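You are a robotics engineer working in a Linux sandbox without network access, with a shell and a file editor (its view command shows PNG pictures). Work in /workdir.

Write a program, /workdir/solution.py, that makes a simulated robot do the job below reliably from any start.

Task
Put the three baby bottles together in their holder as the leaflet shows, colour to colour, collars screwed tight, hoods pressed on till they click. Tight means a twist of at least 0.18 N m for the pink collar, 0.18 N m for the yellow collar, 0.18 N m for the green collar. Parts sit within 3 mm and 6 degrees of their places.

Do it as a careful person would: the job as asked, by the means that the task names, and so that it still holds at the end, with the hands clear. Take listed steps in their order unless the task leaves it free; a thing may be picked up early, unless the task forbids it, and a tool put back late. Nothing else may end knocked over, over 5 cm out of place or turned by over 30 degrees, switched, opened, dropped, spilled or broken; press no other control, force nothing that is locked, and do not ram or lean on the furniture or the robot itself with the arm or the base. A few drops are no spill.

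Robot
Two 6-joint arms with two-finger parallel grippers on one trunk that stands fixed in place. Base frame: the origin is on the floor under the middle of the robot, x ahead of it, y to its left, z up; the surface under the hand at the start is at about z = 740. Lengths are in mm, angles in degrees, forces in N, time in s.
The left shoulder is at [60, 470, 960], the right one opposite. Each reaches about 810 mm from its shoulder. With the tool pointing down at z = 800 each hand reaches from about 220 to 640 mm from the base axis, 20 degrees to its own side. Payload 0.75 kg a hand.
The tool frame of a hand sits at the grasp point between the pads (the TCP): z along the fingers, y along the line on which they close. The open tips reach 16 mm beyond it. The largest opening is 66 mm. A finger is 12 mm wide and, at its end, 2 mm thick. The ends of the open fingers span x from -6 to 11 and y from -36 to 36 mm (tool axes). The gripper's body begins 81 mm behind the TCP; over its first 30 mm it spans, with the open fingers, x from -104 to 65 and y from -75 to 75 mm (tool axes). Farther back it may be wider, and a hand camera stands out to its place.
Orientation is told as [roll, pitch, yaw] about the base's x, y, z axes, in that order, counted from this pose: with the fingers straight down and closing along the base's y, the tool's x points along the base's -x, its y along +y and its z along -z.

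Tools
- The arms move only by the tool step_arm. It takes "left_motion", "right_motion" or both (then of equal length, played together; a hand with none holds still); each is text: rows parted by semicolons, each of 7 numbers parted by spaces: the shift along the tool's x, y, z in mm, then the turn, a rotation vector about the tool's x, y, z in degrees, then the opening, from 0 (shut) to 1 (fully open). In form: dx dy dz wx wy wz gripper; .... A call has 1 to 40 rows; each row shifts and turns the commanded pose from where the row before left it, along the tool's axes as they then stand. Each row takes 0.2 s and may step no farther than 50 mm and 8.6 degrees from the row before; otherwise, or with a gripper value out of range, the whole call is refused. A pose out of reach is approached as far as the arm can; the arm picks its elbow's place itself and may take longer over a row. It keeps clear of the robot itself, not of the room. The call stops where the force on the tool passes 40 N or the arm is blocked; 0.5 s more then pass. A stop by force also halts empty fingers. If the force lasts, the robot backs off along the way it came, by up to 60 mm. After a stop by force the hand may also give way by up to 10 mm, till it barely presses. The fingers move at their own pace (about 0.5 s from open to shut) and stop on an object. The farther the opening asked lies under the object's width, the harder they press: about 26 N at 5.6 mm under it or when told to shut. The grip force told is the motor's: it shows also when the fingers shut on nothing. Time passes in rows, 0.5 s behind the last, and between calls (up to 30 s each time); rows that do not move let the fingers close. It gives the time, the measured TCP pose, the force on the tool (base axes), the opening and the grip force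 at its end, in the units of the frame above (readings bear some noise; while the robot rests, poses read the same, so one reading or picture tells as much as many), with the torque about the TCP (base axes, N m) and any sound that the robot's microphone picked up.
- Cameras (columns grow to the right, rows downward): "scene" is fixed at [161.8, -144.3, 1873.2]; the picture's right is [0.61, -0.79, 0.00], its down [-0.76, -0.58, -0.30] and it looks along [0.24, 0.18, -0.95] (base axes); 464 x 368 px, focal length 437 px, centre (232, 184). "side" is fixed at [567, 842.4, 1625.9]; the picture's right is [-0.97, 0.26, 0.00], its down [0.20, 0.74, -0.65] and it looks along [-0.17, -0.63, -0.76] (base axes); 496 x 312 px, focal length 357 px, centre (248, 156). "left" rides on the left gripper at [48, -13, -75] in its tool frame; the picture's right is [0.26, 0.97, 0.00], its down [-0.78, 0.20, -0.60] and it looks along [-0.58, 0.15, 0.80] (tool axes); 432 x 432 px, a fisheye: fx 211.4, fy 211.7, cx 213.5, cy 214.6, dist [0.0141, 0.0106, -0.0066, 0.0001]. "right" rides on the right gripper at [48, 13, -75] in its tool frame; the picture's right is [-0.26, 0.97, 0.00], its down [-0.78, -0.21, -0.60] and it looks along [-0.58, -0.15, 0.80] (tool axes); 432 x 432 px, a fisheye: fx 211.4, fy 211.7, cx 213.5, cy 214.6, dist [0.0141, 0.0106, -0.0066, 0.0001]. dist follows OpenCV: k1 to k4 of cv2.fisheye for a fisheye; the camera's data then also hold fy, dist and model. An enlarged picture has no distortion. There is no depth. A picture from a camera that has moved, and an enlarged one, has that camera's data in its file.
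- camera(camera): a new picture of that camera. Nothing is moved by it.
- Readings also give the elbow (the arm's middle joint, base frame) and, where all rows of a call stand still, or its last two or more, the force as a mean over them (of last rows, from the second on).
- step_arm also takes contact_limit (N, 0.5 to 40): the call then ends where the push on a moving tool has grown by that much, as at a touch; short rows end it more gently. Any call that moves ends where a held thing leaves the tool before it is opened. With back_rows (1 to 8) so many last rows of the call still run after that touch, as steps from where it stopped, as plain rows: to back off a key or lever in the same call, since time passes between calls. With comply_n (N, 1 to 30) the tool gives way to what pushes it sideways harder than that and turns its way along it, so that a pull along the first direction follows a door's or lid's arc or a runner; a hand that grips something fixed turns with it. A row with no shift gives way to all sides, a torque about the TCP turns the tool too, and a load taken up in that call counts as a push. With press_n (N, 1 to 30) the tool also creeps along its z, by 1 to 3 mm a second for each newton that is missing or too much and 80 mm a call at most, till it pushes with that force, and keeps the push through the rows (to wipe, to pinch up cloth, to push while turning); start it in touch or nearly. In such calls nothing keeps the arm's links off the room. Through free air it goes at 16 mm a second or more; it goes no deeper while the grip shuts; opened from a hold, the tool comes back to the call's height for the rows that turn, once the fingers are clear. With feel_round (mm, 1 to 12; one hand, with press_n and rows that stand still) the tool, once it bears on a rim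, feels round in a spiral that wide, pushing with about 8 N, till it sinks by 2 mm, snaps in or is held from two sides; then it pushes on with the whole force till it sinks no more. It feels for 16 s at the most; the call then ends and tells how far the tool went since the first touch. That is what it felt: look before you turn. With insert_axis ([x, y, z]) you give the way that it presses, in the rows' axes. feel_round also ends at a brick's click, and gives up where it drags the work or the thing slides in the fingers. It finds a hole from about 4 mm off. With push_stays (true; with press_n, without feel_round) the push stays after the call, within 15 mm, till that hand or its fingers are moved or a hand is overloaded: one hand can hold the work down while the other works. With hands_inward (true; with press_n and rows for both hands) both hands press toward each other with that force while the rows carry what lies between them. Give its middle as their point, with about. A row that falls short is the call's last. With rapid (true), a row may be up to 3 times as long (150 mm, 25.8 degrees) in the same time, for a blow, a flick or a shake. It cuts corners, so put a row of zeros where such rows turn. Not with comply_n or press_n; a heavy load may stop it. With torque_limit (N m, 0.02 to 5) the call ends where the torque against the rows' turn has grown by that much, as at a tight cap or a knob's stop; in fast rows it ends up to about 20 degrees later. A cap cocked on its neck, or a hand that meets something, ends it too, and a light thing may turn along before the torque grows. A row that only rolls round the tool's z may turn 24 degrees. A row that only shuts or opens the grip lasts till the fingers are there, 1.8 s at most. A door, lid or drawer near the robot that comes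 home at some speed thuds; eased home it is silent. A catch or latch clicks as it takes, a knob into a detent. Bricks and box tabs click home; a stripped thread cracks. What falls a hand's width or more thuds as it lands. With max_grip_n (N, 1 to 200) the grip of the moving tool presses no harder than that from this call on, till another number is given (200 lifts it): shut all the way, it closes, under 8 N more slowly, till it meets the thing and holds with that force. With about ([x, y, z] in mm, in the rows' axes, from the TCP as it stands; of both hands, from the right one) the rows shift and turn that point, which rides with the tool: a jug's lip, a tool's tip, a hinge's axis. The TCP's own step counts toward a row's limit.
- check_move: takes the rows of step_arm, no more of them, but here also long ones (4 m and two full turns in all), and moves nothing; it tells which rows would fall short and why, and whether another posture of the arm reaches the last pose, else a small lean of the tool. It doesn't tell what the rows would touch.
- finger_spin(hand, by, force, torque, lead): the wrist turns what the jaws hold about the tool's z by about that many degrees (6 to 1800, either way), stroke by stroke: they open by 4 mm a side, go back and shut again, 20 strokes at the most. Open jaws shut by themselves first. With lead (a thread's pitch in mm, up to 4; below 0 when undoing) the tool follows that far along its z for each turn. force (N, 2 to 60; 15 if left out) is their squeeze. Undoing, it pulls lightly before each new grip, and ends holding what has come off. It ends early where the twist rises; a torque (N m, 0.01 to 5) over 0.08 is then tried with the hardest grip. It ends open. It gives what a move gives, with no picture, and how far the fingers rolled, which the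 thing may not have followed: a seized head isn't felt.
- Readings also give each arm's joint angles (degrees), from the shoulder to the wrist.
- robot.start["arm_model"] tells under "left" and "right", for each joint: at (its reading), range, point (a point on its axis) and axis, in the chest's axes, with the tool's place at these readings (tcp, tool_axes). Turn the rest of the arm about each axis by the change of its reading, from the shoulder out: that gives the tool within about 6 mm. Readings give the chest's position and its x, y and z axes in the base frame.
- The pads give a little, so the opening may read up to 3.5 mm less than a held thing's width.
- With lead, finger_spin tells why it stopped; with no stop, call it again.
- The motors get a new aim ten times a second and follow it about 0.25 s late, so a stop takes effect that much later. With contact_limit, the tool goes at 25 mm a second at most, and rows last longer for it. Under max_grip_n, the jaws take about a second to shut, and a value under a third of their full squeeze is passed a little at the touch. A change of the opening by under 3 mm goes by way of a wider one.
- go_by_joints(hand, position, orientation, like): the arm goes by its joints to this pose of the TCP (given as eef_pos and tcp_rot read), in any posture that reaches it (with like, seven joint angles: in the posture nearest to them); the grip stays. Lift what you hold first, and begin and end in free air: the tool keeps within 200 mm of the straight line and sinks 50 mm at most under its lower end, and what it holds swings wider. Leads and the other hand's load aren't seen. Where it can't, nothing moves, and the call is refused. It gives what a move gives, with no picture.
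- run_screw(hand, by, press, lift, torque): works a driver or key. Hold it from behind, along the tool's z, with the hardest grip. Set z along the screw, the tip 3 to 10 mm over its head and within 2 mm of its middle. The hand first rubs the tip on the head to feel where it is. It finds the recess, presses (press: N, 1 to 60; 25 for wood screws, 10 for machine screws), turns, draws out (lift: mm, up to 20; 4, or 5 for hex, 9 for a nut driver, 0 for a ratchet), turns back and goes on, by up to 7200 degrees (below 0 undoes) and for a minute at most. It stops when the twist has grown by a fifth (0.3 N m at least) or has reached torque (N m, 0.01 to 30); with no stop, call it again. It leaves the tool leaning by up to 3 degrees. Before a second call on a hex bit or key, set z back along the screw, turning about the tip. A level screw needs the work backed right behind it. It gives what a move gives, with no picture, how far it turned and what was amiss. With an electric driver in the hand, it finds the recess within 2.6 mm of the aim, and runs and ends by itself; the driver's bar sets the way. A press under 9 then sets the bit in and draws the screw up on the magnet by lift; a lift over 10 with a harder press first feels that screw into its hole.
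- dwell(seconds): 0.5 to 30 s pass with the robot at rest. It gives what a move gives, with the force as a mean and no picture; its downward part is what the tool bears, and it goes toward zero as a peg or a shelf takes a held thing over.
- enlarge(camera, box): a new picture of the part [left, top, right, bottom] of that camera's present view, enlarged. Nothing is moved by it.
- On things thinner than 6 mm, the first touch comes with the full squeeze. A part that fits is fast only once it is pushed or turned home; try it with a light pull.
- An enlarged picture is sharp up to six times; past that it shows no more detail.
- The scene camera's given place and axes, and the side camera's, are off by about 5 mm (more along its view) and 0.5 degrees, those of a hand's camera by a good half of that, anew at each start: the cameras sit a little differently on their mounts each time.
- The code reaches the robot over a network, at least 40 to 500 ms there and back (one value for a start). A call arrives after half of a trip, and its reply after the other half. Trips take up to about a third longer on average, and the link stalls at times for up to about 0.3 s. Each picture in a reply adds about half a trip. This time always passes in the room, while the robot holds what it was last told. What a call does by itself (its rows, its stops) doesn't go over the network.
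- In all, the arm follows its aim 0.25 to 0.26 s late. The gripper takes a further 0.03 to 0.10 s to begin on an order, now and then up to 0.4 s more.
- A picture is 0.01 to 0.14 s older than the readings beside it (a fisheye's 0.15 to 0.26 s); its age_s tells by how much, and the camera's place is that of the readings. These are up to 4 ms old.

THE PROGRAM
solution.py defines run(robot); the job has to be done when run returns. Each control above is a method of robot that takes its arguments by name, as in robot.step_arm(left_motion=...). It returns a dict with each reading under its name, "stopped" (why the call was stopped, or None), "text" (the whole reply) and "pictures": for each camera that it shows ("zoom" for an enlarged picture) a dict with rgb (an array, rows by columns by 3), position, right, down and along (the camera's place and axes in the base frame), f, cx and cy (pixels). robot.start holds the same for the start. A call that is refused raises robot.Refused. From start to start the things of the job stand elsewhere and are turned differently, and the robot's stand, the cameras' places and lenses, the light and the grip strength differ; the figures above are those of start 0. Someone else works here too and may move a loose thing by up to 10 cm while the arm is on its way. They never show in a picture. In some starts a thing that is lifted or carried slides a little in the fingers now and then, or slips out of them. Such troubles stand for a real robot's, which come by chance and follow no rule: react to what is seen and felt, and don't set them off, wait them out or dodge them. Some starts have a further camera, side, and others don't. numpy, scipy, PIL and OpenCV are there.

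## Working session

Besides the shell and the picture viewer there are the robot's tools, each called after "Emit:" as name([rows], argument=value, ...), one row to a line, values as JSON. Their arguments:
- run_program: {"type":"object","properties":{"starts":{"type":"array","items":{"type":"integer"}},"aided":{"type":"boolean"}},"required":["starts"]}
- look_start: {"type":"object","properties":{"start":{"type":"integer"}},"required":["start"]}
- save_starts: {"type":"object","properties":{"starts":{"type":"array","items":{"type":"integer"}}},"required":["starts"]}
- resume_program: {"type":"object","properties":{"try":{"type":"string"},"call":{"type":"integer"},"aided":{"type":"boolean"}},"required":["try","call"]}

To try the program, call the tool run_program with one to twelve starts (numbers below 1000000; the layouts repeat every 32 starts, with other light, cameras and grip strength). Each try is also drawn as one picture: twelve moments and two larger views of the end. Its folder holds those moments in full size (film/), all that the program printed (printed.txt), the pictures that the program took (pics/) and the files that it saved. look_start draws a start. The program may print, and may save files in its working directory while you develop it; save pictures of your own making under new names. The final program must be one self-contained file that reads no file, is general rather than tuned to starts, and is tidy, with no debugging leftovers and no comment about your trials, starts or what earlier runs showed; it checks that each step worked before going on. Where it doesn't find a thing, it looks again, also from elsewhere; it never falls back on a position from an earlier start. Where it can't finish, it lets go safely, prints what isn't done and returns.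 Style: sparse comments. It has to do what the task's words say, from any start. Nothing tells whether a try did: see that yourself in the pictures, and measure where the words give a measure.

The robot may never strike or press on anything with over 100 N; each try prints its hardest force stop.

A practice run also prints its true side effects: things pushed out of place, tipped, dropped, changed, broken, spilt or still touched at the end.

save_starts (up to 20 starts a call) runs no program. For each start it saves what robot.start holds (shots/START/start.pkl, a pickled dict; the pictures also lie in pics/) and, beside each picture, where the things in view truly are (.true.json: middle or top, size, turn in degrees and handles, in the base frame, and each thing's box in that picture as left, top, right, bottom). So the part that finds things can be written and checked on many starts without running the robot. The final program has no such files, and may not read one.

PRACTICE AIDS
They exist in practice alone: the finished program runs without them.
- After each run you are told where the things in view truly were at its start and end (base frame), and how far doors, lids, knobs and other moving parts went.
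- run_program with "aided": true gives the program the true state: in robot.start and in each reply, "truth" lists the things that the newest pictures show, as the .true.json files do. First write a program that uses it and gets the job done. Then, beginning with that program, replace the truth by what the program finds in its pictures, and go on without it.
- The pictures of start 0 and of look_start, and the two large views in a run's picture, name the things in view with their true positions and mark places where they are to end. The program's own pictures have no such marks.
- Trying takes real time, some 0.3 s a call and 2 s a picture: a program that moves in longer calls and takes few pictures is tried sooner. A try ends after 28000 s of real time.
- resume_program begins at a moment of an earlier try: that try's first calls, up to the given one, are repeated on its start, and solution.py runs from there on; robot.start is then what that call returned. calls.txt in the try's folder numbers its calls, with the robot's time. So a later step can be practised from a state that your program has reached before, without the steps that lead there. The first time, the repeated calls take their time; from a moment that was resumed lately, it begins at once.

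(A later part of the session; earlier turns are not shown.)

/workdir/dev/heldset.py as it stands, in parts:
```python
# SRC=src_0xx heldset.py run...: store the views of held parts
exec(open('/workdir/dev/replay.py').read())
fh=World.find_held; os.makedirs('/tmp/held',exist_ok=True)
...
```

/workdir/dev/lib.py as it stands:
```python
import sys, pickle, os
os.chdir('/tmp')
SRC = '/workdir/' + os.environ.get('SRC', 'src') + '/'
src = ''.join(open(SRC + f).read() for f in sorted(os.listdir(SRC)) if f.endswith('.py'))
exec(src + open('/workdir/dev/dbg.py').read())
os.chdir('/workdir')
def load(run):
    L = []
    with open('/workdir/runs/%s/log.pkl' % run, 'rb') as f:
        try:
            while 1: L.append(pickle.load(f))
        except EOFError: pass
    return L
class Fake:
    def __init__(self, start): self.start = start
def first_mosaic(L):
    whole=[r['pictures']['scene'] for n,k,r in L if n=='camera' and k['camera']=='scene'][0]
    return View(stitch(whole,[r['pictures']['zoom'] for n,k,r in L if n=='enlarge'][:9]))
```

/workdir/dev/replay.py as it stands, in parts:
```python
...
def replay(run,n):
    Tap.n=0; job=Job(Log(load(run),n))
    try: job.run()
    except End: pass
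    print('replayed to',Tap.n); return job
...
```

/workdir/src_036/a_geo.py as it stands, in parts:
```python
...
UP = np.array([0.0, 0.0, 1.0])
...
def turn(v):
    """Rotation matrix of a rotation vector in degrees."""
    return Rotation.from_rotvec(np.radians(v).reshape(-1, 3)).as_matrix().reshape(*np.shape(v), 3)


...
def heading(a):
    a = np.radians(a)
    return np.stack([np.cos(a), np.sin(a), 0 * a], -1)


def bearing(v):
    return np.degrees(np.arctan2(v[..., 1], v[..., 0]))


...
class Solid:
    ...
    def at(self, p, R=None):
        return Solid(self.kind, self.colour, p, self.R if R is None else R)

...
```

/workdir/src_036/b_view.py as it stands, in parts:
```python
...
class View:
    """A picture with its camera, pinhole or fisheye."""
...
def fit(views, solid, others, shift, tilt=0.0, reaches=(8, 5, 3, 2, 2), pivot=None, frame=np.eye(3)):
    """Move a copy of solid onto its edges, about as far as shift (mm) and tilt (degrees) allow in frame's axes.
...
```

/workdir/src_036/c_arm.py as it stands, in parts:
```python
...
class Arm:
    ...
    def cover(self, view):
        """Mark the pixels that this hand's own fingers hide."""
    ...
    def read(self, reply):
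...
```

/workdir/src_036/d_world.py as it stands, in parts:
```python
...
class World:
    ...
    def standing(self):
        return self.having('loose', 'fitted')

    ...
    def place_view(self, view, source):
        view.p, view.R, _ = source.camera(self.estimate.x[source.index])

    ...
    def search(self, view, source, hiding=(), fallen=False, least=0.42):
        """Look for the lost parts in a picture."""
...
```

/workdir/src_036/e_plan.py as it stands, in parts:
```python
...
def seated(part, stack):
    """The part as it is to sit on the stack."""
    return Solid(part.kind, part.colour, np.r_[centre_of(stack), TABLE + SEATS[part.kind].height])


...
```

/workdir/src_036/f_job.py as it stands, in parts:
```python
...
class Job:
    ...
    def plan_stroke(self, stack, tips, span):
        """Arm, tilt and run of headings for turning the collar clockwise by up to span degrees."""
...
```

```bash
cd /workdir && grep -v "seen\|settled\|fingers left\|fingers right" runs/037_start274/trace.txt | awk '/^\[691\]/{p=1} p' | cut -c1-200 | head -110; python3 dev/turns.py 037_start242 2>&1 | tail -5;  grep -c STROKE runs/037_start242/trace.txt; grep "STROKE green" runs/037_start242/trace.txt runs/033_start1{14,46,78}/trace.txt | cut -c1-140
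```

```text
[691] STROKE green collar [600.9  53.  848.9] left tilt 30 way -42 span 18
[693] confirm 0.87 0.09 [ 4.  -2.8 -7.8] 0
[697] confirm 0.88 0.88 [-0.2  0.2  0.2] 0
[700] collar grip 51.3 [-0.1 -0.6  1.7] tea(601 49 864 y-162 t0) bot(601 50 752 y119 t0) tub(601 49 800 y123 t0) col(601 50 849 y-176 t0)
[702] twist 3 turned 19 F [-5.3  3.1 14.7] T [ -1. -23.   4.] [-0.8 -0.5 -0.2] None
[704] STROKE green collar [600.4  52.8 848.7] left tilt 36 way 0 span 24
[706] confirm 0.85 0.28 [ 2.6 -0.2 -3. ] 0
[710] confirm 0.89 0.87 [ 0.1  0.  -0.1] 0
[713] collar grip 51.3 [ 1.1 -1.4 -1.1] tea(602 50 864 y-164 t0) bot(602 50 752 y117 t0) tub(602 50 800 y121 t0) col(602 50 849 y165 t0)
[715] twist 4 turned 24 F [ 7.  -7.2 16.9] T [-1.  2.  9.] [-0.6  0.6 -0.4] None
[717] STROKE green collar [600.4  53.6 848.4] left tilt 36 way 0 span 24
[719] confirm 0.85 0.77 [ 0.5  0.1 -0.3] 0
[723] TROUBLE the left hand is blocked
[725] STROKE green collar [599.7  54.3 848.4] left tilt 36 way 0 span 24
[727] confirm 0.86 0.47 [ 1.5 -0.2 -1.8] 0
[731] confirm 0.85 0.84 [ 0.1  0.  -0.1] 0
[736] collar grip 52.4 [ 1.8 -0.3  1.2] tea(601 52 864 y-163 t0) bot(600 52 752 y118 t0) tub(601 52 800 y122 t0) col(600 52 849 y142 t0)
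[738] twist 4 turned 24 F [ 8.8 -8.2 15. ] T [-1.  2.  7.] [-2.6  0.3 -1.3] None
[740] STROKE green collar [599.8  54.3 848.1] left tilt 36 way 0 span 24
[742] confirm 0.84 0.83 [ 0.1  0.  -0.1] 0
[744] collar grip 52.6 [ 0.2 -1.8 -0.2] tea(601 50 864 y-165 t0) bot(601 50 752 y117 t0) tub(601 50 800 y120 t0) col(601 50 849 y115 t0)
[746] twist 4 turned 24 F [ 7.  -7.  16.7] T [1. 6. 8.] [-0.7  1.1 -0.6] None
[748] STROKE green collar [600.   54.2 847.8] left tilt 36 way 0 span 24
[750] confirm 0.85 0.79 [ 0.5  0.1 -0.3] 0
[752] collar grip 52.9 [ 0.5 -1.4 -0.9] tea(601 50 864 y-166 t0) bot(600 50 752 y116 t0) tub(600 50 800 y120 t0) col(600 50 848 y90 t0)
[754] twist 4 turned 24 F [ 8.1 -7.8 15.6] T [9. 0. 8.] [-0.6  0.3 -0.8] None
[756] STROKE green collar [600.1  53.6 847.5] left tilt 36 way 0 span 24
[758] confirm 0.81 0.33 [ 1.5  0.2 -0.9] 0
[760] collar grip 52.6 [ 1.2 -1.1  0.3] tea(602 48 864 y-166 t1) bot(601 49 752 y116 t1) tub(601 48 800 y117 t1) col(602 49 848 y66 t0)
[762] twist 4 turned 24 F [ 7.6 -7.  16.2] T [10. -2.  8.] [-1.2  0.3 -1.9] None
[764] STROKE green collar [600.5  52.6 847.3] left tilt 36 way 0 span 24
[766] confirm 0.85 0.78 [ 0.4  0.1 -0.3] 0
[768] collar grip 51.4 [ 0.8 -1.1 -1.7] tea(601 48 864 y-167 t1) bot(601 49 752 y116 t1) tub(601 48 800 y116 t1) col(601 49 847 y44 t1)
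[770] twist 4 turned 24 F [ 7.9 -7.5 15.7] T [4. 1. 6.] [-0.2  0.4 -0.3] None
[772] STROKE green collar [600.9  52.5 847. ] left tilt 36 way -6 span 18
[774] confirm 0.86 0.84 [ 0.1 -0.  -0. ] 0
[777] collar grip 52.8 [ 0.2 -0.3 -0.6] tea(601 49 864 y-167 t0) bot(601 50 752 y117 t0) tub(600 49 800 y117 t0) col(601 50 847 y21 t0)
[779] twist 3 turned 18 F [ 7.3 -6.7 16.8] T [-12.  10.   9.] [ 0.8  0.4 -1.2] None
[781] STROKE green collar [600.9  52.6 846.8] left tilt 36 way -6 span 18
[783] confirm 0.85 0.85 [ 0.  0. -0.] 0
[787] collar grip 52.2 [0.3 0.6 1.9] tea(600 52 865 y-167 t1) bot(600 51 753 y117 t1) tub(600 52 801 y117 t1) col(600 51 848 y3 t1)
[789] twist 3 turned 18 F [ 3.5 -2.8 15.2] T [-14. -36.  -7.] [-0.6  0.7 -0.8] None
[791] STROKE green collar [599.7  53.3 846.6] left tilt 36 way 0 span 30
[793] confirm 0.82 0.66 [ 1.2 -0.  -0.7] 0
[797] collar grip 51.4 [ 1.  -0.6  6.2] tea(601 51 868 y-166 t0) bot(601 50 756 y118 t0) tub(601 50 804 y118 t0) col(601 50 851 y-13 t0)
[799] twist 4 turned 30 F [ 4.4 -4.4 15.6] T [-19.  -4.   0.] [-1.2  0.9 -0.2] None
[801] STROKE green collar [600.3  53.2 846.2] left tilt 36 way 0 span 30
[803] confirm 0.85 0.78 [ 0.4  0.  -0.3] 0
[806] collar grip 51.4 [-0.1  0.1 -0.8] tea(601 50 864 y-166 t0) bot(601 50 752 y118 t0) tub(601 50 800 y118 t0) col(601 50 847 y-43 t0)
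[808] twist 4 turned 31 F [ 7.8 -6.5 17.6] T [11. 16.  5.] [-1.3  0.4 -0.3] None
[810] STROKE green collar [601.   52.5 845.9] left tilt 36 way -6 span 18
[812] confirm 0.88 0.87 [ 0.2 -0.  -0.1] 0
[815] collar grip 52.4 [ 0.6 -0.4 -2.7] tea(601 50 864 y-165 t0) bot(601 51 752 y119 t0) tub(601 50 800 y119 t0) col(601 51 846 y-73 t0)
[817] twist 3 turned 18 F [ 6.5 -6.2 16.9] T [-1.  9.  6.] [ 0.3 -0.4 -0.4] None
[819] STROKE green collar [600.8  53.3 845.6] left tilt 36 way 0 span 24
[821] confirm 0.83 0.76 [ 0.5  0.1 -0.3] 0
[825] collar grip 52.9 [-0.4 -0.7  3.6] tea(602 51 868 y-165 t0) bot(601 50 756 y119 t0) tub(601 51 804 y119 t0) col(601 50 850 y-92 t0)
[827] twist 4 turned 24 F [ 5.5 -5.6 16.8] T [ 1. -1.  7.] [ 0.4 -0.1 -0.9] None
[829] STROKE green collar [601.3  53.2 845.4] left tilt 36 way 0 span 24
[831] confirm 0.86 0.76 [ 0.6 -0.  -0.3] 0
[835] collar grip 52.8 [ 0.  -0.5 -0.5] tea(600 50 864 y-166 t0) bot(600 51 752 y119 t0) tub(600 50 800 y118 t0) col(600 51 846 y-115 t0)
[837] twist 4 turned 24 F [ 3.3 -2.6 15.9] T [-15. -34.  -3.] [-0.8  0.6 -0.8] None
[839] STROKE green collar [599.7  54.  845.1] left tilt 30 way -18 span 42
[841] confirm 0.81 0.83 [-0.1  0.1  0.2] 0
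[846] collar grip 0.0 [-1.1  3.4 -5.5] bot(617 50 752 y122 t17)
[846] TROUBLE the grip on the green collar is wrong
[848] STROKE green collar [599.9  53.1 845.1] left tilt 30 way -18 span 42
[850] confirm 0.14 0.31 [-2.2  1.8  1.4] 0
[850] TROUBLE the green collar isn't where it was
[852] STROKE green collar [600.   53.2 845.1] left tilt 30 way -18 span 42
[854] confirm 0.16 0.24 [-0.9  1.7 -3.3] 0
[854] TROUBLE the green collar isn't where it was
[856] STROKE green collar [600.1  53.2 845.1] left tilt 30 way -18 span 42
[858] confirm 0.12 0.26 [-2.1  1.8 -1.3] 0
[858] TROUBLE the green collar isn't where it was
[860] STROKE green collar [600.2  53.2 845.1] left tilt 30 way -18 span 42
[862] confirm 0.16 0.29 [-2.1  1.4 -0.5] 0
[862] TROUBLE the green collar isn't where it was
[864] STROKE green collar [600.2  53.2 845.1] left tilt 30 way -18 span 42
[866] confirm 0.14 0.31 [-2.3  1.7  0.3] 0
[866] TROUBLE the green collar isn't where it was
[868] STROKE green collar [600.2  53.2 845.1] left tilt 30 way -18 span 42
[870] confirm 0.15 0.26 [-1.5  1.2 -2.6] 0
[870] TROUBLE the green collar isn't where it was
[872] STROKE green collar [600.2  53.2 845.1] left tilt 30 way -18 span 42
[874] confirm 0.15 0.27 [-1.6  1.6 -2. ] 0
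[874] TROUBLE the green collar isn't where it was
[876] STROKE green collar [600.2  53.2 845.1] left tilt 30 way -18 span 42
[878] confirm 0.15 0.30 [-2.1  1.5 -0.4] 0
[878] TROUBLE the green collar isn't where it was
[880] STROKE green collar [600.2  53.2 845.1] left tilt 30 way -18 span 42
[882] confirm 0.14 0.25 [-1.3  1.6 -3. ] 0
[882] TROUBLE the green collar isn't where it was
[884] STROKE green collar [600.3  53.2 845.1] left tilt 30 way -18 span 42
[886] confirm 0.18 0.29 [-2.6  1.8  0.8] 0
[886] TROUBLE the green collar isn't where it was
[888] STROKE green collar [600.3  53.2 845.1] left tilt 30 way -18 span 42
[890] confirm 0.15 0.31 [-2.4  1.6  0.1] 0
[890] TROUBLE the green collar isn't where it was
[892] STROKE green collar [600.3  53.2 845.1] left tilt 30 way -18 span 42
[894] confirm 0.16 0.33 [-2.2  1.3 -0. ] 0
[894] TROUBLE the green collar isn't where it was
[896] STROKE green collar [600.3  53.2 845.1] left tilt 30 way -18 span 36
[898] confirm 0.15 0.30 [-2.3  1.6 -0.3] 0
[898] TROUBLE the green collar isn't where it was
[900] STROKE green collar [600.3  53.1 845.1] left tilt 30 way -18 span 36
[902] confirm 0.15 0.30 [-2.6  1.8  0.9] 0
[902] TROUBLE the green collar isn't where it was
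037_start242 y 547 tilt 5/0 | p 547 tilt 1/0 | g 546 tilt 9/0
31
runs/037_start242/trace.txt:[444] STROKE green collar [600.9  58.8 850.6] left tilt 36 way 0 span 24
runs/037_start242/trace.txt:[456] STROKE green collar [600.8  59.1 850.4] left tilt 36 way 0 span 24
runs/037_start242/trace.txt:[464] STROKE green collar [600.7  58.9 850.1] left tilt 36 way 0 span 24
runs/037_start242/trace.txt:[472] STROKE green collar [601.1  58.1 849.8] left tilt 36 way 0 span 24
runs/037_start242/trace.txt:[481] STROKE green collar [600.8  57.2 849.5] left tilt 36 way 0 span 24
runs/037_start242/trace.txt:[488] STROKE green collar [601.1  57.2 849.2] left tilt 36 way 0 span 24
runs/037_start242/trace.txt:[495] STROKE green collar [601.3  57.1 848.9] left tilt 36 way 0 span 24
runs/037_start242/trace.txt:[504] STROKE green collar [600.3  58.9 848.6] left tilt 36 way 0 span 30
runs/037_start242/trace.txt:[513] STROKE green collar [600.2  58.2 848.2] left tilt 36 way 0 span 30
runs/037_start242/trace.txt:[521] STROKE green collar [600.   58.3 847.8] left tilt 36 way 0 span 30
runs/037_start242/trace.txt:[528] STROKE green collar [600.2  58.4 847.5] left tilt 36 way 0 span 30
runs/037_start242/trace.txt:[535] STROKE green collar [600.9  58.8 847.1] left tilt 36 way 0 span 24
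runs/037_start242/trace.txt:[542] STROKE green collar [600.7  58.5 846.8] left tilt 36 way 0 span 24
runs/037_start242/trace.txt:[553] STROKE green collar [600.5  58.9 846.6] left tilt 36 way 0 span 24
runs/037_start242/trace.txt:[561] STROKE green collar [600.9  58.7 846.3] left tilt 36 way 0 span 24
runs/037_start242/trace.txt:[570] STROKE green collar [600.3  58.3 846. ] left tilt 36 way 0 span 30
runs/037_start242/trace.txt:[581] STROKE green collar [601.2  57.9 845.7] left tilt 36 way 0 span 24
runs/037_start242/trace.txt:[589] STROKE green collar [600.4  58.5 845.4] left tilt 36 way 0 span 24
runs/037_start242/trace.txt:[596] STROKE green collar [600.9  57.5 845.1] left tilt 36 way 0 span 24
runs/037_start242/trace.txt:[605] STROKE green collar [600.1  58.3 845. ] left tilt 36 way 0 span 30
runs/037_start242/trace.txt:[613] STROKE green collar [599.8  58.5 845. ] left tilt 30 way -18 span 42
runs/037_start242/trace.txt:[622] STROKE green collar [600.1  58.6 845. ] left tilt 30 way -18 span 42
runs/033_start114/trace.txt:[454] STROKE green collar [603.   50.6 850.6] left tilt 36 way 0 span 24
runs/033_start114/trace.txt:[466] STROKE green collar [603.   50.6 850.4] left tilt 36 way 0 span 24
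runs/033_start114/trace.txt:[477] STROKE green collar [603.1  50.9 850.1] left tilt 36 way 0 span 24
runs/033_start114/trace.txt:[488] STROKE green collar [603.6  51.1 849.8] left tilt 36 way 0 span 24
runs/033_start114/trace.txt:[496] STROKE green collar [603.1  51.  849.6] left tilt 36 way 0 span 24
runs/033_start114/trace.txt:[504] STROKE green collar [602.7  50.8 849.3] left tilt 36 way 0 span 30
runs/033_start114/trace.txt:[514] STROKE green collar [603.8  49.5 848.9] left tilt 30 way -42 span 18
runs/033_start114/trace.txt:[525] STROKE green collar [602.2  50.4 848.8] left tilt 36 way 0 span 30
runs/033_start114/trace.txt:[537] STROKE green collar [602.3  50.6 848.4] left tilt 36 way 0 span 30
runs/033_start114/trace.txt:[548] STROKE green collar [604.   50.  848.1] left tilt 36 way 0 span 24
runs/033_start114/trace.txt:[556] STROKE green collar [602.6  50.2 847.8] left tilt 36 way 0 span 30
runs/033_start114/trace.txt:[563] STROKE green collar [602.8  50.5 847.5] left tilt 36 way 0 span 30
runs/033_start114/trace.txt:[570] STROKE green collar [602.6  50.8 847.1] left tilt 36 way 0 span 30
runs/033_start114/trace.txt:[581] STROKE green collar [602.3  50.1 846.8] left tilt 36 way 0 span 30
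runs/033_start114/trace.txt:[589] STROKE green collar [603.7  49.5 846.4] left tilt 36 way 0 span 24
runs/033_start114/trace.txt:[598] STROKE green collar [602.5  49.7 846.1] left tilt 36 way 0 span 30
runs/033_start114/trace.txt:[606] STROKE green collar [602.2  50.6 845.8] left tilt 36 way 0 span 30
runs/033_start114/trace.txt:[617] STROKE green collar [603.   49.4 845.5] left tilt 36 way 0 span 24
runs/033_start114/trace.txt:[630] STROKE green collar [604.   50.9 845.2] left tilt 36 way 0 span 24
runs/033_start114/trace.txt:[638] STROKE green collar [603.1  51.4 845. ] left tilt 30 way -18 span 42
runs/033_start114/trace.txt:[648] STROKE green collar [602.8  49.6 845. ] left tilt 30 way -18 span 42
runs/033_start114/trace.txt:[660] STROKE green collar [602.9  50.  845. ] left tilt 30 way -18 span 42
runs/033_start114/trace.txt:[670] STROKE green collar [602.6  51.2 845. ] left tilt 30 way -18 span 42
runs/033_start146/trace.txt:[524] STROKE green collar [605.7  54.9 850.7] left tilt 36 way -6 span 18
runs/033_start146/trace.txt:[537] STROKE green collar [605.8  55.  850.4] left tilt 36 way -6 span 18
runs/033_start146/trace.txt:[546] STROKE green collar [605.9  55.3 850.1] left tilt 36 way -6 span 18
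runs/033_start146/trace.txt:[556] STROKE green collar [606.   55.4 849.9] left tilt 36 way -6 span 18
runs/033_start146/trace.txt:[565] STROKE green collar [604.5  56.4 849.7] left tilt 36 way 0 span 24
runs/033_start146/trace.txt:[572] STROKE green collar [605.5  55.1 849.4] left tilt 30 way -42 span 18
runs/033_start146/trace.txt:[585] STROKE green collar [604.8  55.6 849.2] left tilt 36 way 0 span 24
runs/033_start146/trace.txt:[598] STROKE green collar [605.4  55.2 849. ] left tilt 36 way 0 span 24
runs/033_start146/trace.txt:[607] STROKE green collar [606.   56.5 848.7] left tilt 36 way 0 span 24
runs/033_start146/trace.txt:[616] STROKE green collar [605.9  55.6 848.4] left tilt 36 way 0 span 24
runs/033_start146/trace.txt:[623] STROKE green collar [604.6  56.5 848.2] left tilt 36 way 0 span 24
runs/033_start146/trace.txt:[632] STROKE green collar [605.7  55.9 847.9] left tilt 36 way 0 span 24
runs/033_start146/trace.txt:[643] STROKE green collar [604.5  56.7 847.6] left tilt 36 way 0 span 24
runs/033_start146/trace.txt:[652] STROKE green collar [604.6  56.6 847.3] left tilt 36 way 0 span 24
runs/033_start146/trace.txt:[661] STROKE green collar [604.4  56.7 847. ] left tilt 36 way 0 span 24
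runs/033_start146/trace.txt:[672] STROKE green collar [604.3  56.5 846.8] left tilt 36 way 0 span 24
runs/033_start146/trace.txt:[680] STROKE green collar [604.1  56.7 846.5] left tilt 36 way 0 span 24
runs/033_start146/trace.txt:[688] STROKE green collar [604.   56.3 846.2] left tilt 36 way 0 span 24
runs/033_start146/trace.txt:[697] STROKE green collar [604.1  56.6 845.9] left tilt 36 way 0 span 24
runs/033_start146/trace.txt:[705] STROKE green collar [605.6  55.5 845.7] left tilt 36 way 0 span 24
runs/033_start146/trace.txt:[713] STROKE green collar [605.4  55.2 845.4] left tilt 36 way 0 span 24
runs/033_start146/trace.txt:[720] STROKE green collar [604.   56.  845.1] left tilt 30 way -18 span 42
runs/033_start146/trace.txt:[731] STROKE green collar [603.8  56.3 845. ] left tilt 30 way -18 span 42
runs/033_start146/trace.txt:[744] STROKE green collar [604.5  55.5 845. ] left tilt 30 way -18 span 36
runs/033_start178/trace.txt:[449] STROKE green collar [601.   55.6 851.1] left tilt 30 way -36 span 24
runs/033_start178/trace.txt:[464] STROKE green collar [601.1  55.5 850.4] left tilt 36 way 0 span 24
runs/033_start178/trace.txt:[478] STROKE green collar [601.   55.3 850.1] left tilt 36 way 0 span 24
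runs/033_start178/trace.txt:[489] STROKE green collar [601.   55.9 849.9] left tilt 36 way 0 span 24
runs/033_start178/trace.txt:[498] STROKE green collar [600.2  55.6 849.6] left tilt 36 way 0 span 30
runs/033_start178/trace.txt:[509] STROKE green collar [601.8  55.4 849.2] left tilt 36 way 0 span 24
runs/033_start178/trace.txt:[522] STROKE green collar [601.9  55.  848.9] left tilt 30 way -42 span 18
runs/033_start178/trace.txt:[533] STROKE green collar [601.7  54.8 848.7] left tilt 36 way -6 span 18
runs/033_start178/trace.txt:[547] STROKE green collar [600.4  55.7 848.5] left tilt 36 way 0 span 24
runs/033_start178/trace.txt:[554] STROKE green collar [601.5  54.6 848.2] left tilt 36 way 0 span 24
runs/033_start178/trace.txt:[562] STROKE green collar [600.5  54.4 848. ] left tilt 36 way 0 span 24
runs/033_start178/trace.txt:[569] STROKE green collar [600.2  55.8 847.7] left tilt 36 way 0 span 30
runs/033_start178/trace.txt:[579] STROKE green collar [600.   54.7 847.3] left tilt 36 way 0 span 30
runs/033_start178/trace.txt:[593] STROKE green collar [600.5  55.1 847. ] left tilt 36 way 0 span 24
runs/033_start178/trace.txt:[604] STROKE green collar [601.1  56.1 846.7] left tilt 36 way 0 span 24
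runs/033_start178/trace.txt:[612] STROKE green collar [601.8  54.9 846.5] left tilt 36 way 0 span 24
runs/033_start178/trace.txt:[621] STROKE green collar [601.2  55.1 846.2] left tilt 36 way 0 span 24
runs/033_start178/trace.txt:[629] STROKE green collar [600.5  56.1 845.9] left tilt 36 way 0 span 24
runs/033_start178/trace.txt:[637] STROKE green collar [601.5  54.5 845.6] left tilt 36 way 0 span 24
runs/033_start178/trace.txt:[646] STROKE green collar [600.3  54.7 845.4] left tilt 36 way 0 span 24
runs/033_start178/trace.txt:[653] STROKE green collar [600.7  54.5 845.1] left tilt 30 way -18 span 36
runs/033_start178/trace.txt:[662] STROKE green collar [601.4  54.3 845. ] left tilt 30 way -18 span 36
runs/033_start178/trace.txt:[671] STROKE green collar [600.7  54.8 845. ] left tilt 30 way -18 span 36
```

```bash
cd /workdir && awk '/^\[829\]/{p=1} /^\[852\]/{p=0} p' runs/037_start274/trace.txt | cut -c1-200; cat dev/lib.py; cat > /tmp/a.py <<'E'
exec(open('/workdir/dev/lib.py').read())
L=load('037_start274')
for n in range(838,848):
    name,k,r=L[n]
    print(n,name,r.get('left_eef_pos'),r.get('left_tcp_rot'),r.get('left_joint angles'),r.get('left_contact_force'),r.get('left_width'))
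    if name=='step_arm':
        rows=np.array([[float(v) for v in row.split()] for row in k['left_motion'].split(';')]); print('     ',len(rows),np.round(rows.sum(0),1))
    for t in r.get('truth') or []:
        if 'green' in t['name'] and 'hood' not in t['name']: print('        ',t['name'],t['centre'],t['tilt'])
E
python3 /tmp/a.py; ls runs/037_start274/v08[3-5]*
```

```text
[829] STROKE green collar [601.3  53.2 845.4] left tilt 36 way 0 span 24
[831] seen 0.1 True pr:87 yr:89 gr:87  b:86  b:79  b:95  t:78 pc:77 yc:70 gc:86
[831] confirm 0.86 0.76 [ 0.6 -0.  -0.3] 0
[834] settled 3 [-0.2  0.3 -0.2] 0.5
[835] collar grip 52.8 [ 0.  -0.5 -0.5] tea(600 50 864 y-166 t0) bot(600 51 752 y119 t0) tub(600 50 800 y118 t0) col(600 51 846 y-115 t0)
[837] twist 4 turned 24 F [ 3.3 -2.6 15.9] T [-15. -34.  -3.] [-0.8  0.6 -0.8] None
[839] STROKE green collar [599.7  54.  845.1] left tilt 30 way -18 span 42
[841] seen 0.1 True pr:58 yr:82 gr:92  b:94  b:88  b:75  t:69  t:79 yc:76 gc:80
[841] confirm 0.81 0.83 [-0.1  0.1  0.2] 0
[845] settled 4 [ 0.8 -1.   0.9] 0.2
[846] collar grip 0.0 [-1.1  3.4 -5.5] bot(617 50 752 y122 t17)
[846] TROUBLE the grip on the green collar is wrong
[848] STROKE green collar [599.9  53.1 845.1] left tilt 30 way -18 span 42
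[850] seen 0.1 True yr:90 gr:93  b:42  b:92  t:67  t:4 yc:77 gc:13
[850] confirm 0.14 0.31 [-2.2  1.8  1.4] 0
[850] TROUBLE the green collar isn't where it was
import sys, pickle, os
os.chdir('/tmp')
SRC = '/workdir/' + os.environ.get('SRC', 'src') + '/'
src = ''.join(open(SRC + f).read() for f in sorted(os.listdir(SRC)) if f.endswith('.py'))
exec(src + open('/workdir/dev/dbg.py').read())
os.chdir('/workdir')
def load(run):
    L = []
    with open('/workdir/runs/%s/log.pkl' % run, 'rb') as f:
        try:
            while 1: L.append(pickle.load(f))
        except EOFError: pass
    return L
class Fake:
    def __init__(self, start): self.start = start
def first_mosaic(L):
    whole=[r['pictures']['scene'] for n,k,r in L if n=='camera' and k['camera']=='scene'][0]
    return View(stitch(whole,[r['pictures']['zoom'] for n,k,r in L if n=='enlarge'][:9]))
838 step_arm [590.2, 47.3, 868.3] [5.9, -36.0, -29.3] [42.5, 52.6, 0.0, 50.0, -19.3, 44.9, 24.8] [-3.3, 3.1, -2.4] 52.8
      4 [-39.1  -1.  -31.6   0.9  -5.3  -0.2   0. ]
         green-banded feeding bottle [599.0, 52.0, 805.0] 2
         green collar [597.0, 52.0, 859.0] 2
839 step_arm [590.0, 47.0, 868.6] [6.0, -36.0, -29.5] [42.5, 52.6, 0.0, 50.0, -19.3, 44.9, 24.6] [0.8, -1.0, -0.6] 66.0
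      1 [0. 0. 0. 0. 0. 0. 1.]
         green-banded feeding bottle [600.0, 51.0, 804.0] 0
         green collar [600.0, 51.0, 858.0] 0
840 step_arm [592.4, 47.3, 880.7] [5.2, -30.4, -22.3] [42.8, 60.2, 0.0, 30.7, -17.0, 63.0, 26.1] [-10.2, 10.7, -0.7] 66.0
      5 [-1.2  1.1 -1.6 -3.3  7.1 -5.5  5. ]
         green-banded feeding bottle [600.0, 51.0, 804.0] 0
         green collar [600.0, 51.0, 858.0] 0
841 camera None None None None None
         green-banded feeding bottle [600.0, 51.0, 804.0] 0
         green collar [600.0, 51.0, 858.0] 0
842 step_arm [594.9, 44.4, 884.7] [4.6, -31.2, -21.9] [42.8, 60.9, 0.0, 29.0, -16.8, 63.2, 26.1] [-7.2, 6.1, 0.4] 66.0
      2 [-5.8  0.9 -1.4  0.4 -1.1 -0.5  2. ]
         green-banded feeding bottle [600.0, 51.0, 804.0] 0
         green collar [600.0, 51.0, 858.0] 0
843 step_arm [594.7, 44.5, 883.9] [4.4, -31.0, -21.8] [42.8, 61.0, 0.0, 28.8, -16.7, 63.4, 26.2] [-10.7, 10.2, -1.1] 66.0
      1 [ 1.5  1.8  0.2 -0.3  0.5 -0.1  1. ]
         green-banded feeding bottle [600.0, 51.0, 804.0] 0
         green collar [600.0, 51.0, 858.0] 0
844 step_arm [594.6, 45.6, 891.2] [4.3, -31.5, -21.4] [42.8, 59.9, 0.0, 29.7, -16.9, 63.2, 26.6] [13.3, -13.3, 0.1] 66.0
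      1 [-15.    1.9 -20.7   0.6  -1.8  -0.6   1. ]
         green-banded feeding bottle [600.0, 51.0, 804.0] 0
         green collar [600.0, 51.0, 858.0] 0
845 step_arm [594.1, 48.4, 883.1] [4.8, -31.0, -21.7] [42.7, 59.6, 0.0, 31.6, -17.2, 62.2, 26.7] [0.5, -1.2, 3.8] 66.0
      2 [20.1  0.6 26.1 -1.   2.1  1.2  2. ]
         green-banded feeding bottle [600.0, 51.0, 804.0] 0
         green collar [600.0, 51.0, 858.0] 0
846 step_arm [594.3, 49.9, 879.1] [5.0, -30.8, -21.9] [42.6, 59.6, 0.0, 32.3, -17.3, 61.7, 26.7] [-3.3, 2.6, 1.9] 0.0
      1 [0. 0. 0. 0. 0. 0. 0.]
         green-banded feeding bottle [617.0, 50.0, 813.0] 17
         green collar [633.0, 49.0, 865.0] 17
847 step_arm [594.0, 49.7, 877.5] [4.9, -30.5, -21.8] [42.6, 59.8, 0.0, 32.3, -17.1, 61.8, 26.7] [-2.5, 2.5, 1.1] 50.5
      1 [0.  0.  0.  0.  0.  0.  0.8]
         green-banded feeding bottle [607.0, 50.0, 809.0] 9
         green collar [615.0, 50.0, 862.0] 9
runs/037_start274/v0831_left.jpg
runs/037_start274/v0841_left.jpg
runs/037_start274/v0850_left.jpg
runs/037_start274/v0854_left.jpg
runs/037_start274/v0858_left.jpg
```

```bash
cd /workdir && sed -n '/def inspect/,/# screwing/p' src/f_job.py; cat > /tmp/a.py <<'E'
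import re,glob,numpy as np,collections
rows=[]
for f in sorted(glob.glob('/workdir/runs/0[23]*/trace.txt')):
    if int(f.split('/')[-2][:3])<26: continue
    L=open(f).read().split('\n')
    for i,l in enumerate(L):
        m=re.search(r'STROKE (\w+) collar \[(.*?)\] (\w+) tilt (\d+) way (\S+) span (\S+)',l)
        if m: st=m; si=i
        m=re.search(r'collar grip (\S+) \[(.*?)\]',l)
        if m:
            nxt=L[i+1] if i+1<len(L) else ''
            top='pressed' in nxt or 'wrong' in nxt or '>>' in nxt
            rows.append((f.split('/')[-2],l.split()[0],int(st[4]),float(m[1]),np.array(m[2].split(),float),top,'wrong' in nxt,float(st[5])))
for t in (0,6,12,18,24,30,36):
    r=[x for x in rows if x[2]==t and x[5]]
    if r:
        z=np.array([x[4][2] for x in r]); w=np.array([x[3] for x in r])
        print(t,len(r),'z %.1f sd %.1f min %.1f max %.1f'%(z.mean(),z.std(),z.min(),z.max()),'wide',(w>48).sum(),'wrong',sum(x[6] for x in r))
for x in rows:
    if x[6]: print(x)
E
python3 /tmp/a.py; awk '/^\[596\]/{p=1} /^\[640\]/{p=0} p' runs/037_start242/trace.txt | grep -v seen | cut -c1-180
```

```text
    def inspect(self, stack, arm=None):
        """See that the top part of a stack sits straight in its place; else press it home or count it as loose."""
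        world, part, tried, views = self.world, stack[-1], [], []
        others = [other for other in world.standing() if other is not part]
        for least in (0.45, 0.45, 0.3):
            views.append(world.look(arm) if arm and not views else self.look_at(part.middle + UP * 10, tried)[1])
            goal = seated(part, stack[:-1])
            goal.p -= UP * COLLAR_DROP * ramp(part.to_turn, THREAD_TURN, 0)
            _, straight = fit(views, goal, others, [1, 1, 0.5], 0.5, (4, 3, 2, 2))
            solid, support = fit(views, goal, others, [2, 2, 2], 1 if part.kind == 'hood' else 3, (12, 8, 5, 3, 2, 2))
            off = solid.middle - goal.middle
            note('inspect', part, '%.2f' % support, off, '%.1f' % solid.lean, '%.2f' % straight, truth_near(part.p, 25))  #DBG
            within = solid.lean < 4.5 and norm(off[:2]) < 3 and abs(off[2]) < 2.5
            if max(support, straight) > least and (within or straight > support - 0.02):
                return
        if norm(off[:2]) > 3 and self.count('doubt', part) == 1:
            self.overlook()
            return self.inspect(stack)
        failures = self.count('seat', part)
        sunk = part.kind in ('collar', 'hood') and support > 0.45 and off[2] < 7 and solid.lean < 15
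        if sunk and failures < 3:
            part.put(solid, [1, 1, 1], 'fitted')
            self.press_home(stack)
            self.unsure.append(stack)
        elif part in self.fast or part.to_turn < THREAD_TURN:
            print("The %s holds fast, but its seat can't be confirmed." % part)
        else:
            stack.pop().put(solid, [2, 2, 2], 'loose' if support > 0.3 else 'lost')
            self.unsure.append(stack)
            raise Trouble("the %s doesn't sit right" % part)

    def press_home(self, stack):
        """Grip a collar or hood as it sits, bring it over the middle of its ring and press it down."""
        part = stack[-1]
        arm, _ = self.grip_top(stack, 5, 12)
        arm.heard = ''
        arm.move(arm.shifted((stack[0].p - part.middle) * [1, 1, 0], 2))
        arm.press(SEATS[part.kind].push + 10)
        if part.kind == 'collar':
            self.fast.discard(part)
        elif arm.clicked():
            self.fast.add(part)
        arm.ease_off()
        self.let_go(arm)
        part.put(part.at(np.r_[stack[0].p[:2], part.p[2]], np.eye(3)), [1.5, 1.5, 2], 'fitted')
        self.jolted(stack)
        self.withdraw(arm, 50)

    # screwing
0 95 z 0.3 sd 1.5 min -2.7 max 3.9 wide 1 wrong 0
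6 28 z 0.6 sd 1.6 min -2.2 max 3.7 wide 0 wrong 0
12 30 z 0.5 sd 1.5 min -2.1 max 4.1 wide 0 wrong 0
18 57 z 1.1 sd 2.0 min -1.8 max 10.7 wide 0 wrong 1
24 6 z -0.4 sd 2.0 min -2.3 max 3.7 wide 0 wrong 0
30 29 z 1.0 sd 3.1 min -5.5 max 11.9 wide 0 wrong 2
('029_start103', '[459]', 18, 24.4, array([ 1.2, -4.8, 10.7]), True, True, -354.0)
('037_start242', '[620]', 30, 0.0, array([-0.4, -0.1, 11.9]), True, True, -18.0)
('037_start274', '[846]', 30, 0.0, array([-1.1,  3.4, -5.5]), True, True, -18.0)
[596] STROKE green collar [600.9  57.5 845.1] left tilt 36 way 0 span 24
[598] confirm 0.84 0.82 [ 0.3  0.  -0.2] 0
[600] settled 2 [ 0.1  0.  -0. ] 0.5
[601] collar grip 51.7 [-0.1 -0.6 -0. ] tub(599 50 800 y-77 t0) tea(599 50 864 y-174 t0) bot(599 51 752 y-171 t0) col(599 51 846 y-108 t0)
[603] twist 4 turned 24 F [ 9.3 -8.6 15.9] T [-10.  -8.   4.] [-0.5  0.3 -0.6] None
[605] STROKE green collar [600.1  58.3 845. ] left tilt 36 way 0 span 30
[607] confirm 0.83 0.77 [ 0.5  0.1 -0.3] 0
[608] settled 1 [ 0.   0.6 -0.6] 0.4
[609] collar grip 52.0 [ 0.2 -1.5  5.1] tub(599 50 803 y-78 t1) tea(599 49 867 y-175 t1) bot(599 50 755 y-172 t1) col(599 50 848 y-132 t1)
[611] twist 4 turned 31 F [ 8.5 -7.4 16.3] T [ 9. -3.  5.] [-0.8 -0.3 -0.5] None
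[613] STROKE green collar [599.8  58.5 845. ] left tilt 30 way -18 span 42
[615] confirm 0.71 0.56 [ 0.2  0.2 -0.1] 0
[619] settled 4 [ 0.2 -0.2 -1. ] 0.4
[620]   >> step_arm stopped in row 1 (left hand): the held thing left the tool; the commanded pose is now the measured one
[620] collar grip 0.0 [-0.4 -0.1 11.9] tub(610 48 799 y-78 t9) tea(617 45 862 y-169 t9) bot(605 50 750 y-171 t9) col(613 47 842 y-166 t9)
[620] TROUBLE the grip on the green collar is wrong
[622] STROKE green collar [600.1  58.6 845. ] left tilt 30 way -18 span 42
[624] confirm 0.75 0.66 [ 0.9 -0.6 -1.1] 0
[628] confirm 0.62 0.31 [ 2.1 -0.4 -2.4] 0
[628] settled 0 [-0.3  0.1 -0.4] 0.1
[629] collar grip 45.6 [ 1.9  0.1 -1. ] tub(600 51 800 y-81 t1) tea(601 51 864 y-175 t1) bot(600 51 752 y-172 t1) col(601 51 845 y-167 t1)
[630] pressed 10.0 [ 7.8 -7.6 15.3] 45.6
[631] pressed 20.0 [ 8.6 -7.9 25.2] 45.6
[632] pressed 22.240000000000002 [ 5.6 -5.2 26.9] 45.6
[633]   >> step_arm stopped in row 14 (left hand): the torque grew by the amount asked; the commanded pose is now the measured one
[633] twist 17 turned 33 F [10.9 -8.4  4.6] T [12. 30. -3.] [-0.6  2.7 -0.6] stopped in row 14 (left hand): the torque grew by the amount
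[634] pressed 10.0 [-0.  -0.3 10.8] 45.6
[635] pressed 20.0 [-3.2  2.2 20.5] 45.6
[636] pressed 25.968 [10.6 -7.9 29.2] 45.6
[637]   >> step_arm stopped in row 3 (left hand): the torque grew by the amount asked; the commanded pose is now the measured one
[637] twist 10 turned 4 F [12.3 -8.5  5.7] T [13. 28. -5.] [-0.7  2.9  0.3] stopped in row 3 (left hand): the torque grew by the amount 
```

```bash
cd /workdir && cat dev/sub.py; sed -n '/^def fit(/,/^def [a-z_]*(.*):$/p' src/b_view.py src/b_w_find.py | head -60; grep -n "FAR_REACHES =" src/*.py; cat > /tmp/a.py <<'E'
exec(open('/workdir/dev/replay.py').read())
import time; t=time.time()
job=replay('037_start274',850)
print(time.time()-t)
L=load('037_start274')
job.world.robot=None
for a in job.world.arms: a.robot=None
import types
w=job.world; stack=w.stacks[2]; part=stack[-1]; arm=w.arms[0]
view=View(L[850][2]['pictures']['left']); w.place_view(view,arm); arm.cover(view)
others=[o for o in w.standing() if o is not part]
goal=seated(part,stack[:-1]); goal.p-=UP*6
s,sup=fit([view],goal,others,[2,2,2],3,(12,8,5,3,2,2)); print('plain',sup,s.middle-goal.middle,s.lean)
for oth,name in ((others,'others'),([o for o in others if o not in stack],'nostack')):
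  for way in range(0,360,45):
    T=turn(9*heading(way)); pivot=stack[0].p+UP*20
    g=goal.at(pivot+UP*3+T@(goal.p-pivot),T)
    s,sup=fit([view],g,oth,[2,2,2],3,(12,8,5,3,2,2)); print(name,way,round(sup,2),s.middle-goal.middle,round(s.lean),round(bearing(s.axis)))
for over in (5,18.5):
    for dx in (0,14):
        try: o=job.plan_stroke(stack,part.p+UP*over+[dx,0,dx/3],70); print(over,dx,o[1:])
        except Trouble as e: print(over,dx,e)
E
export OMP_NUM_THREADS=1 OPENBLAS_NUM_THREADS=1; python3 /tmp/a.py
```

```text
def sub(f,a,b):
    f='/workdir/src/'+{'G':'a_geo.py','V':'b_view.py','F':'b_w_find.py','A':'c_arm.py','W':'d_world.py','P':'e_plan.py','J':'f_job.py'}[f]
    s=open(f).read(); assert s.count(a)==1,(f,s.count(a),a); open(f,'w').write(s.replace(a,b))
def between(f,a,z,b):
    f='/workdir/src/'+{'G':'a_geo.py','V':'b_view.py','F':'b_w_find.py','A':'c_arm.py','W':'d_world.py','P':'e_plan.py','J':'f_job.py'}[f]
    s=open(f).read(); assert s.count(a)==1,(f,s.count(a),a); i=s.index(a); j=s.index(z,i+1) if z else len(s); open(f,'w').write(s[:i]+b+s[j:])
def fit(views, solid, others, shift, tilt=0.0, reaches=(8, 5, 3, 2, 2), pivot=None, frame=np.eye(3)):
    """Move a copy of solid onto its edges, about as far as shift (mm) and tilt (degrees) allow in frame's axes.

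    Gives the copy and the share of its outline that lies on edges.
    """
    solid = solid.at(solid.p)
    pivot = solid.shape.height / 2 if pivot is None else pivot
    information = block_diag(*(frame / (np.ones(3) * sigma + 1e-3) ** 2 @ frame.T for sigma in (shift, tilt)), 10.0)
    total, count = np.zeros(7), None
    for reach in reaches:
        centre = solid.p + solid.axis * pivot
        found = []
        for view in views:
            X, uv, n = view.outline(solid, others)
            if len(X) > 5:
                offset, strength, slope = view.edges(X, uv, n, solid.tint, reach, view.is_smooth(solid))
                found.append(np.c_[slope, np.radians(np.cross(X - centre, slope)), np.ones(len(X)), offset, strength])
        if not found:
            return solid, 0.0
        J, offset, strength = np.split(np.vstack(found), [7, 8], axis=1)
        offset, strength, count = offset[:, 0], strength[:, 0], count or len(J)
        x, _, misfit = robust_step(J, offset, strength * point_weight(len(J)), information, -information @ total, reach)
        total[:6] += x[:6]
        solid.R = turn(x[3:6]) @ solid.R
        solid.p = centre + x[:3] - solid.axis * pivot
    return solid, np.sum(strength * (np.abs(misfit) < 1.2)) / max(count, len(J))


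class Filter:
    """One Gaussian estimate of all calibrations and of the parts' places."""

    def __init__(self):
        self.x, self.P = np.zeros(0), np.zeros((0, 0))

    def add(self, value, sigma):
        index = len(self.x) + np.arange(len(sigma))
        self.x = np.r_[self.x, np.zeros(len(sigma))]
        self.P = np.pad(self.P, (0, len(sigma)))
        self.reset(index, value, sigma)
        return index

    def reset(self, index, value, sigma):
        self.x[index] = value
        self.P[index, :] = self.P[:, index] = 0
        self.P[index, index] = np.square(sigma)

    def loosen(self, index, ways):
        """Admit unknown motion of the entries; each row of ways is one way of moving."""
        self.P[np.ix_(index, index)] += ways.T @ ways


# ---------------------------------------------------------------- finding things

CELL, TILES = 2.5, 3
AREA = np.stack(np.meshgrid(np.arange(190, 800, CELL), np.arange(-520, 880, CELL), [0.0], indexing='ij'), -1)[:, :, 0]
FALLEN_LEANS = {'vent': (75, 162), 'teat': (111,), 'hood': (90, 180), 'collar': (90, 180), 'bottle': (90,)}
BAND_HUES = unit(np.array([[0.27, -0.22, -0.05], [0.18, 0.08, -0.26], [-0.15, 0.25, -0.10]]))


def sample(image, uv):
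src/b_view.py:5:FAR_REACHES = (14, 10, 7, 5, 3, 2, 2)
Trying again: the teat has turned in the fingers.
Trying again: the left hand is blocked.
Trying again: the pink collar has turned in the fingers.
Trying again: the left hand is blocked.
Trying again: the left hand is blocked.
Trying again: the grip on the green collar is wrong.
Trying again: the green collar isn't where it was.
replayed to 850
96.09235262870789
plain 0.3493097062799738 [-2.   1.9  0.4] 0.6963734885575693
others 0 0.11 [ 2.3 -4.4  4.8] 9 -102
others 45 0.55 [13.8 -1.8  3.3] 10 -85
others 90 0.72 [15.2 -1.1  2.8] 10 -12
others 135 0.1 [7.  5.1 4.3] 11 78
others 180 0.17 [-2.6  3.1  4.2] 9 73
others 225 0.07 [-11.4   8.1   2.4] 8 148
others 270 0.12 [-18.1  -0.5   2.7] 13 162
others 315 0.25 [-4.  -0.   2.1] 15 -136
nostack 0 0.04 [  0.7 -16.5   1.4] 9 -87
nostack 45 0.67 [15.2 -1.1  2.8] 9 -9
nostack 90 0.67 [15.1 -1.   3.1] 9 -6
nostack 135 0.07 [12.1  7.1  2.5] 11 31
nostack 180 0.03 [-1.9 17.2  0. ] 10 89
nostack 225 0.11 [-12.9  10.7   0.1] 9 145
nostack 270 0.14 [-18.5   0.2   2.9] 13 171
nostack 315 0.06 [-11.6  -9.    0.5] 7 -121
5 0 (np.int64(36), np.int64(0), np.int64(24))
5 14 (np.int64(36), np.int64(-36), np.int64(12))
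18.5 0 (np.int64(30), np.int64(-18), np.int64(42))
18.5 14 (np.int64(36), np.int64(-12), np.int64(54))
```

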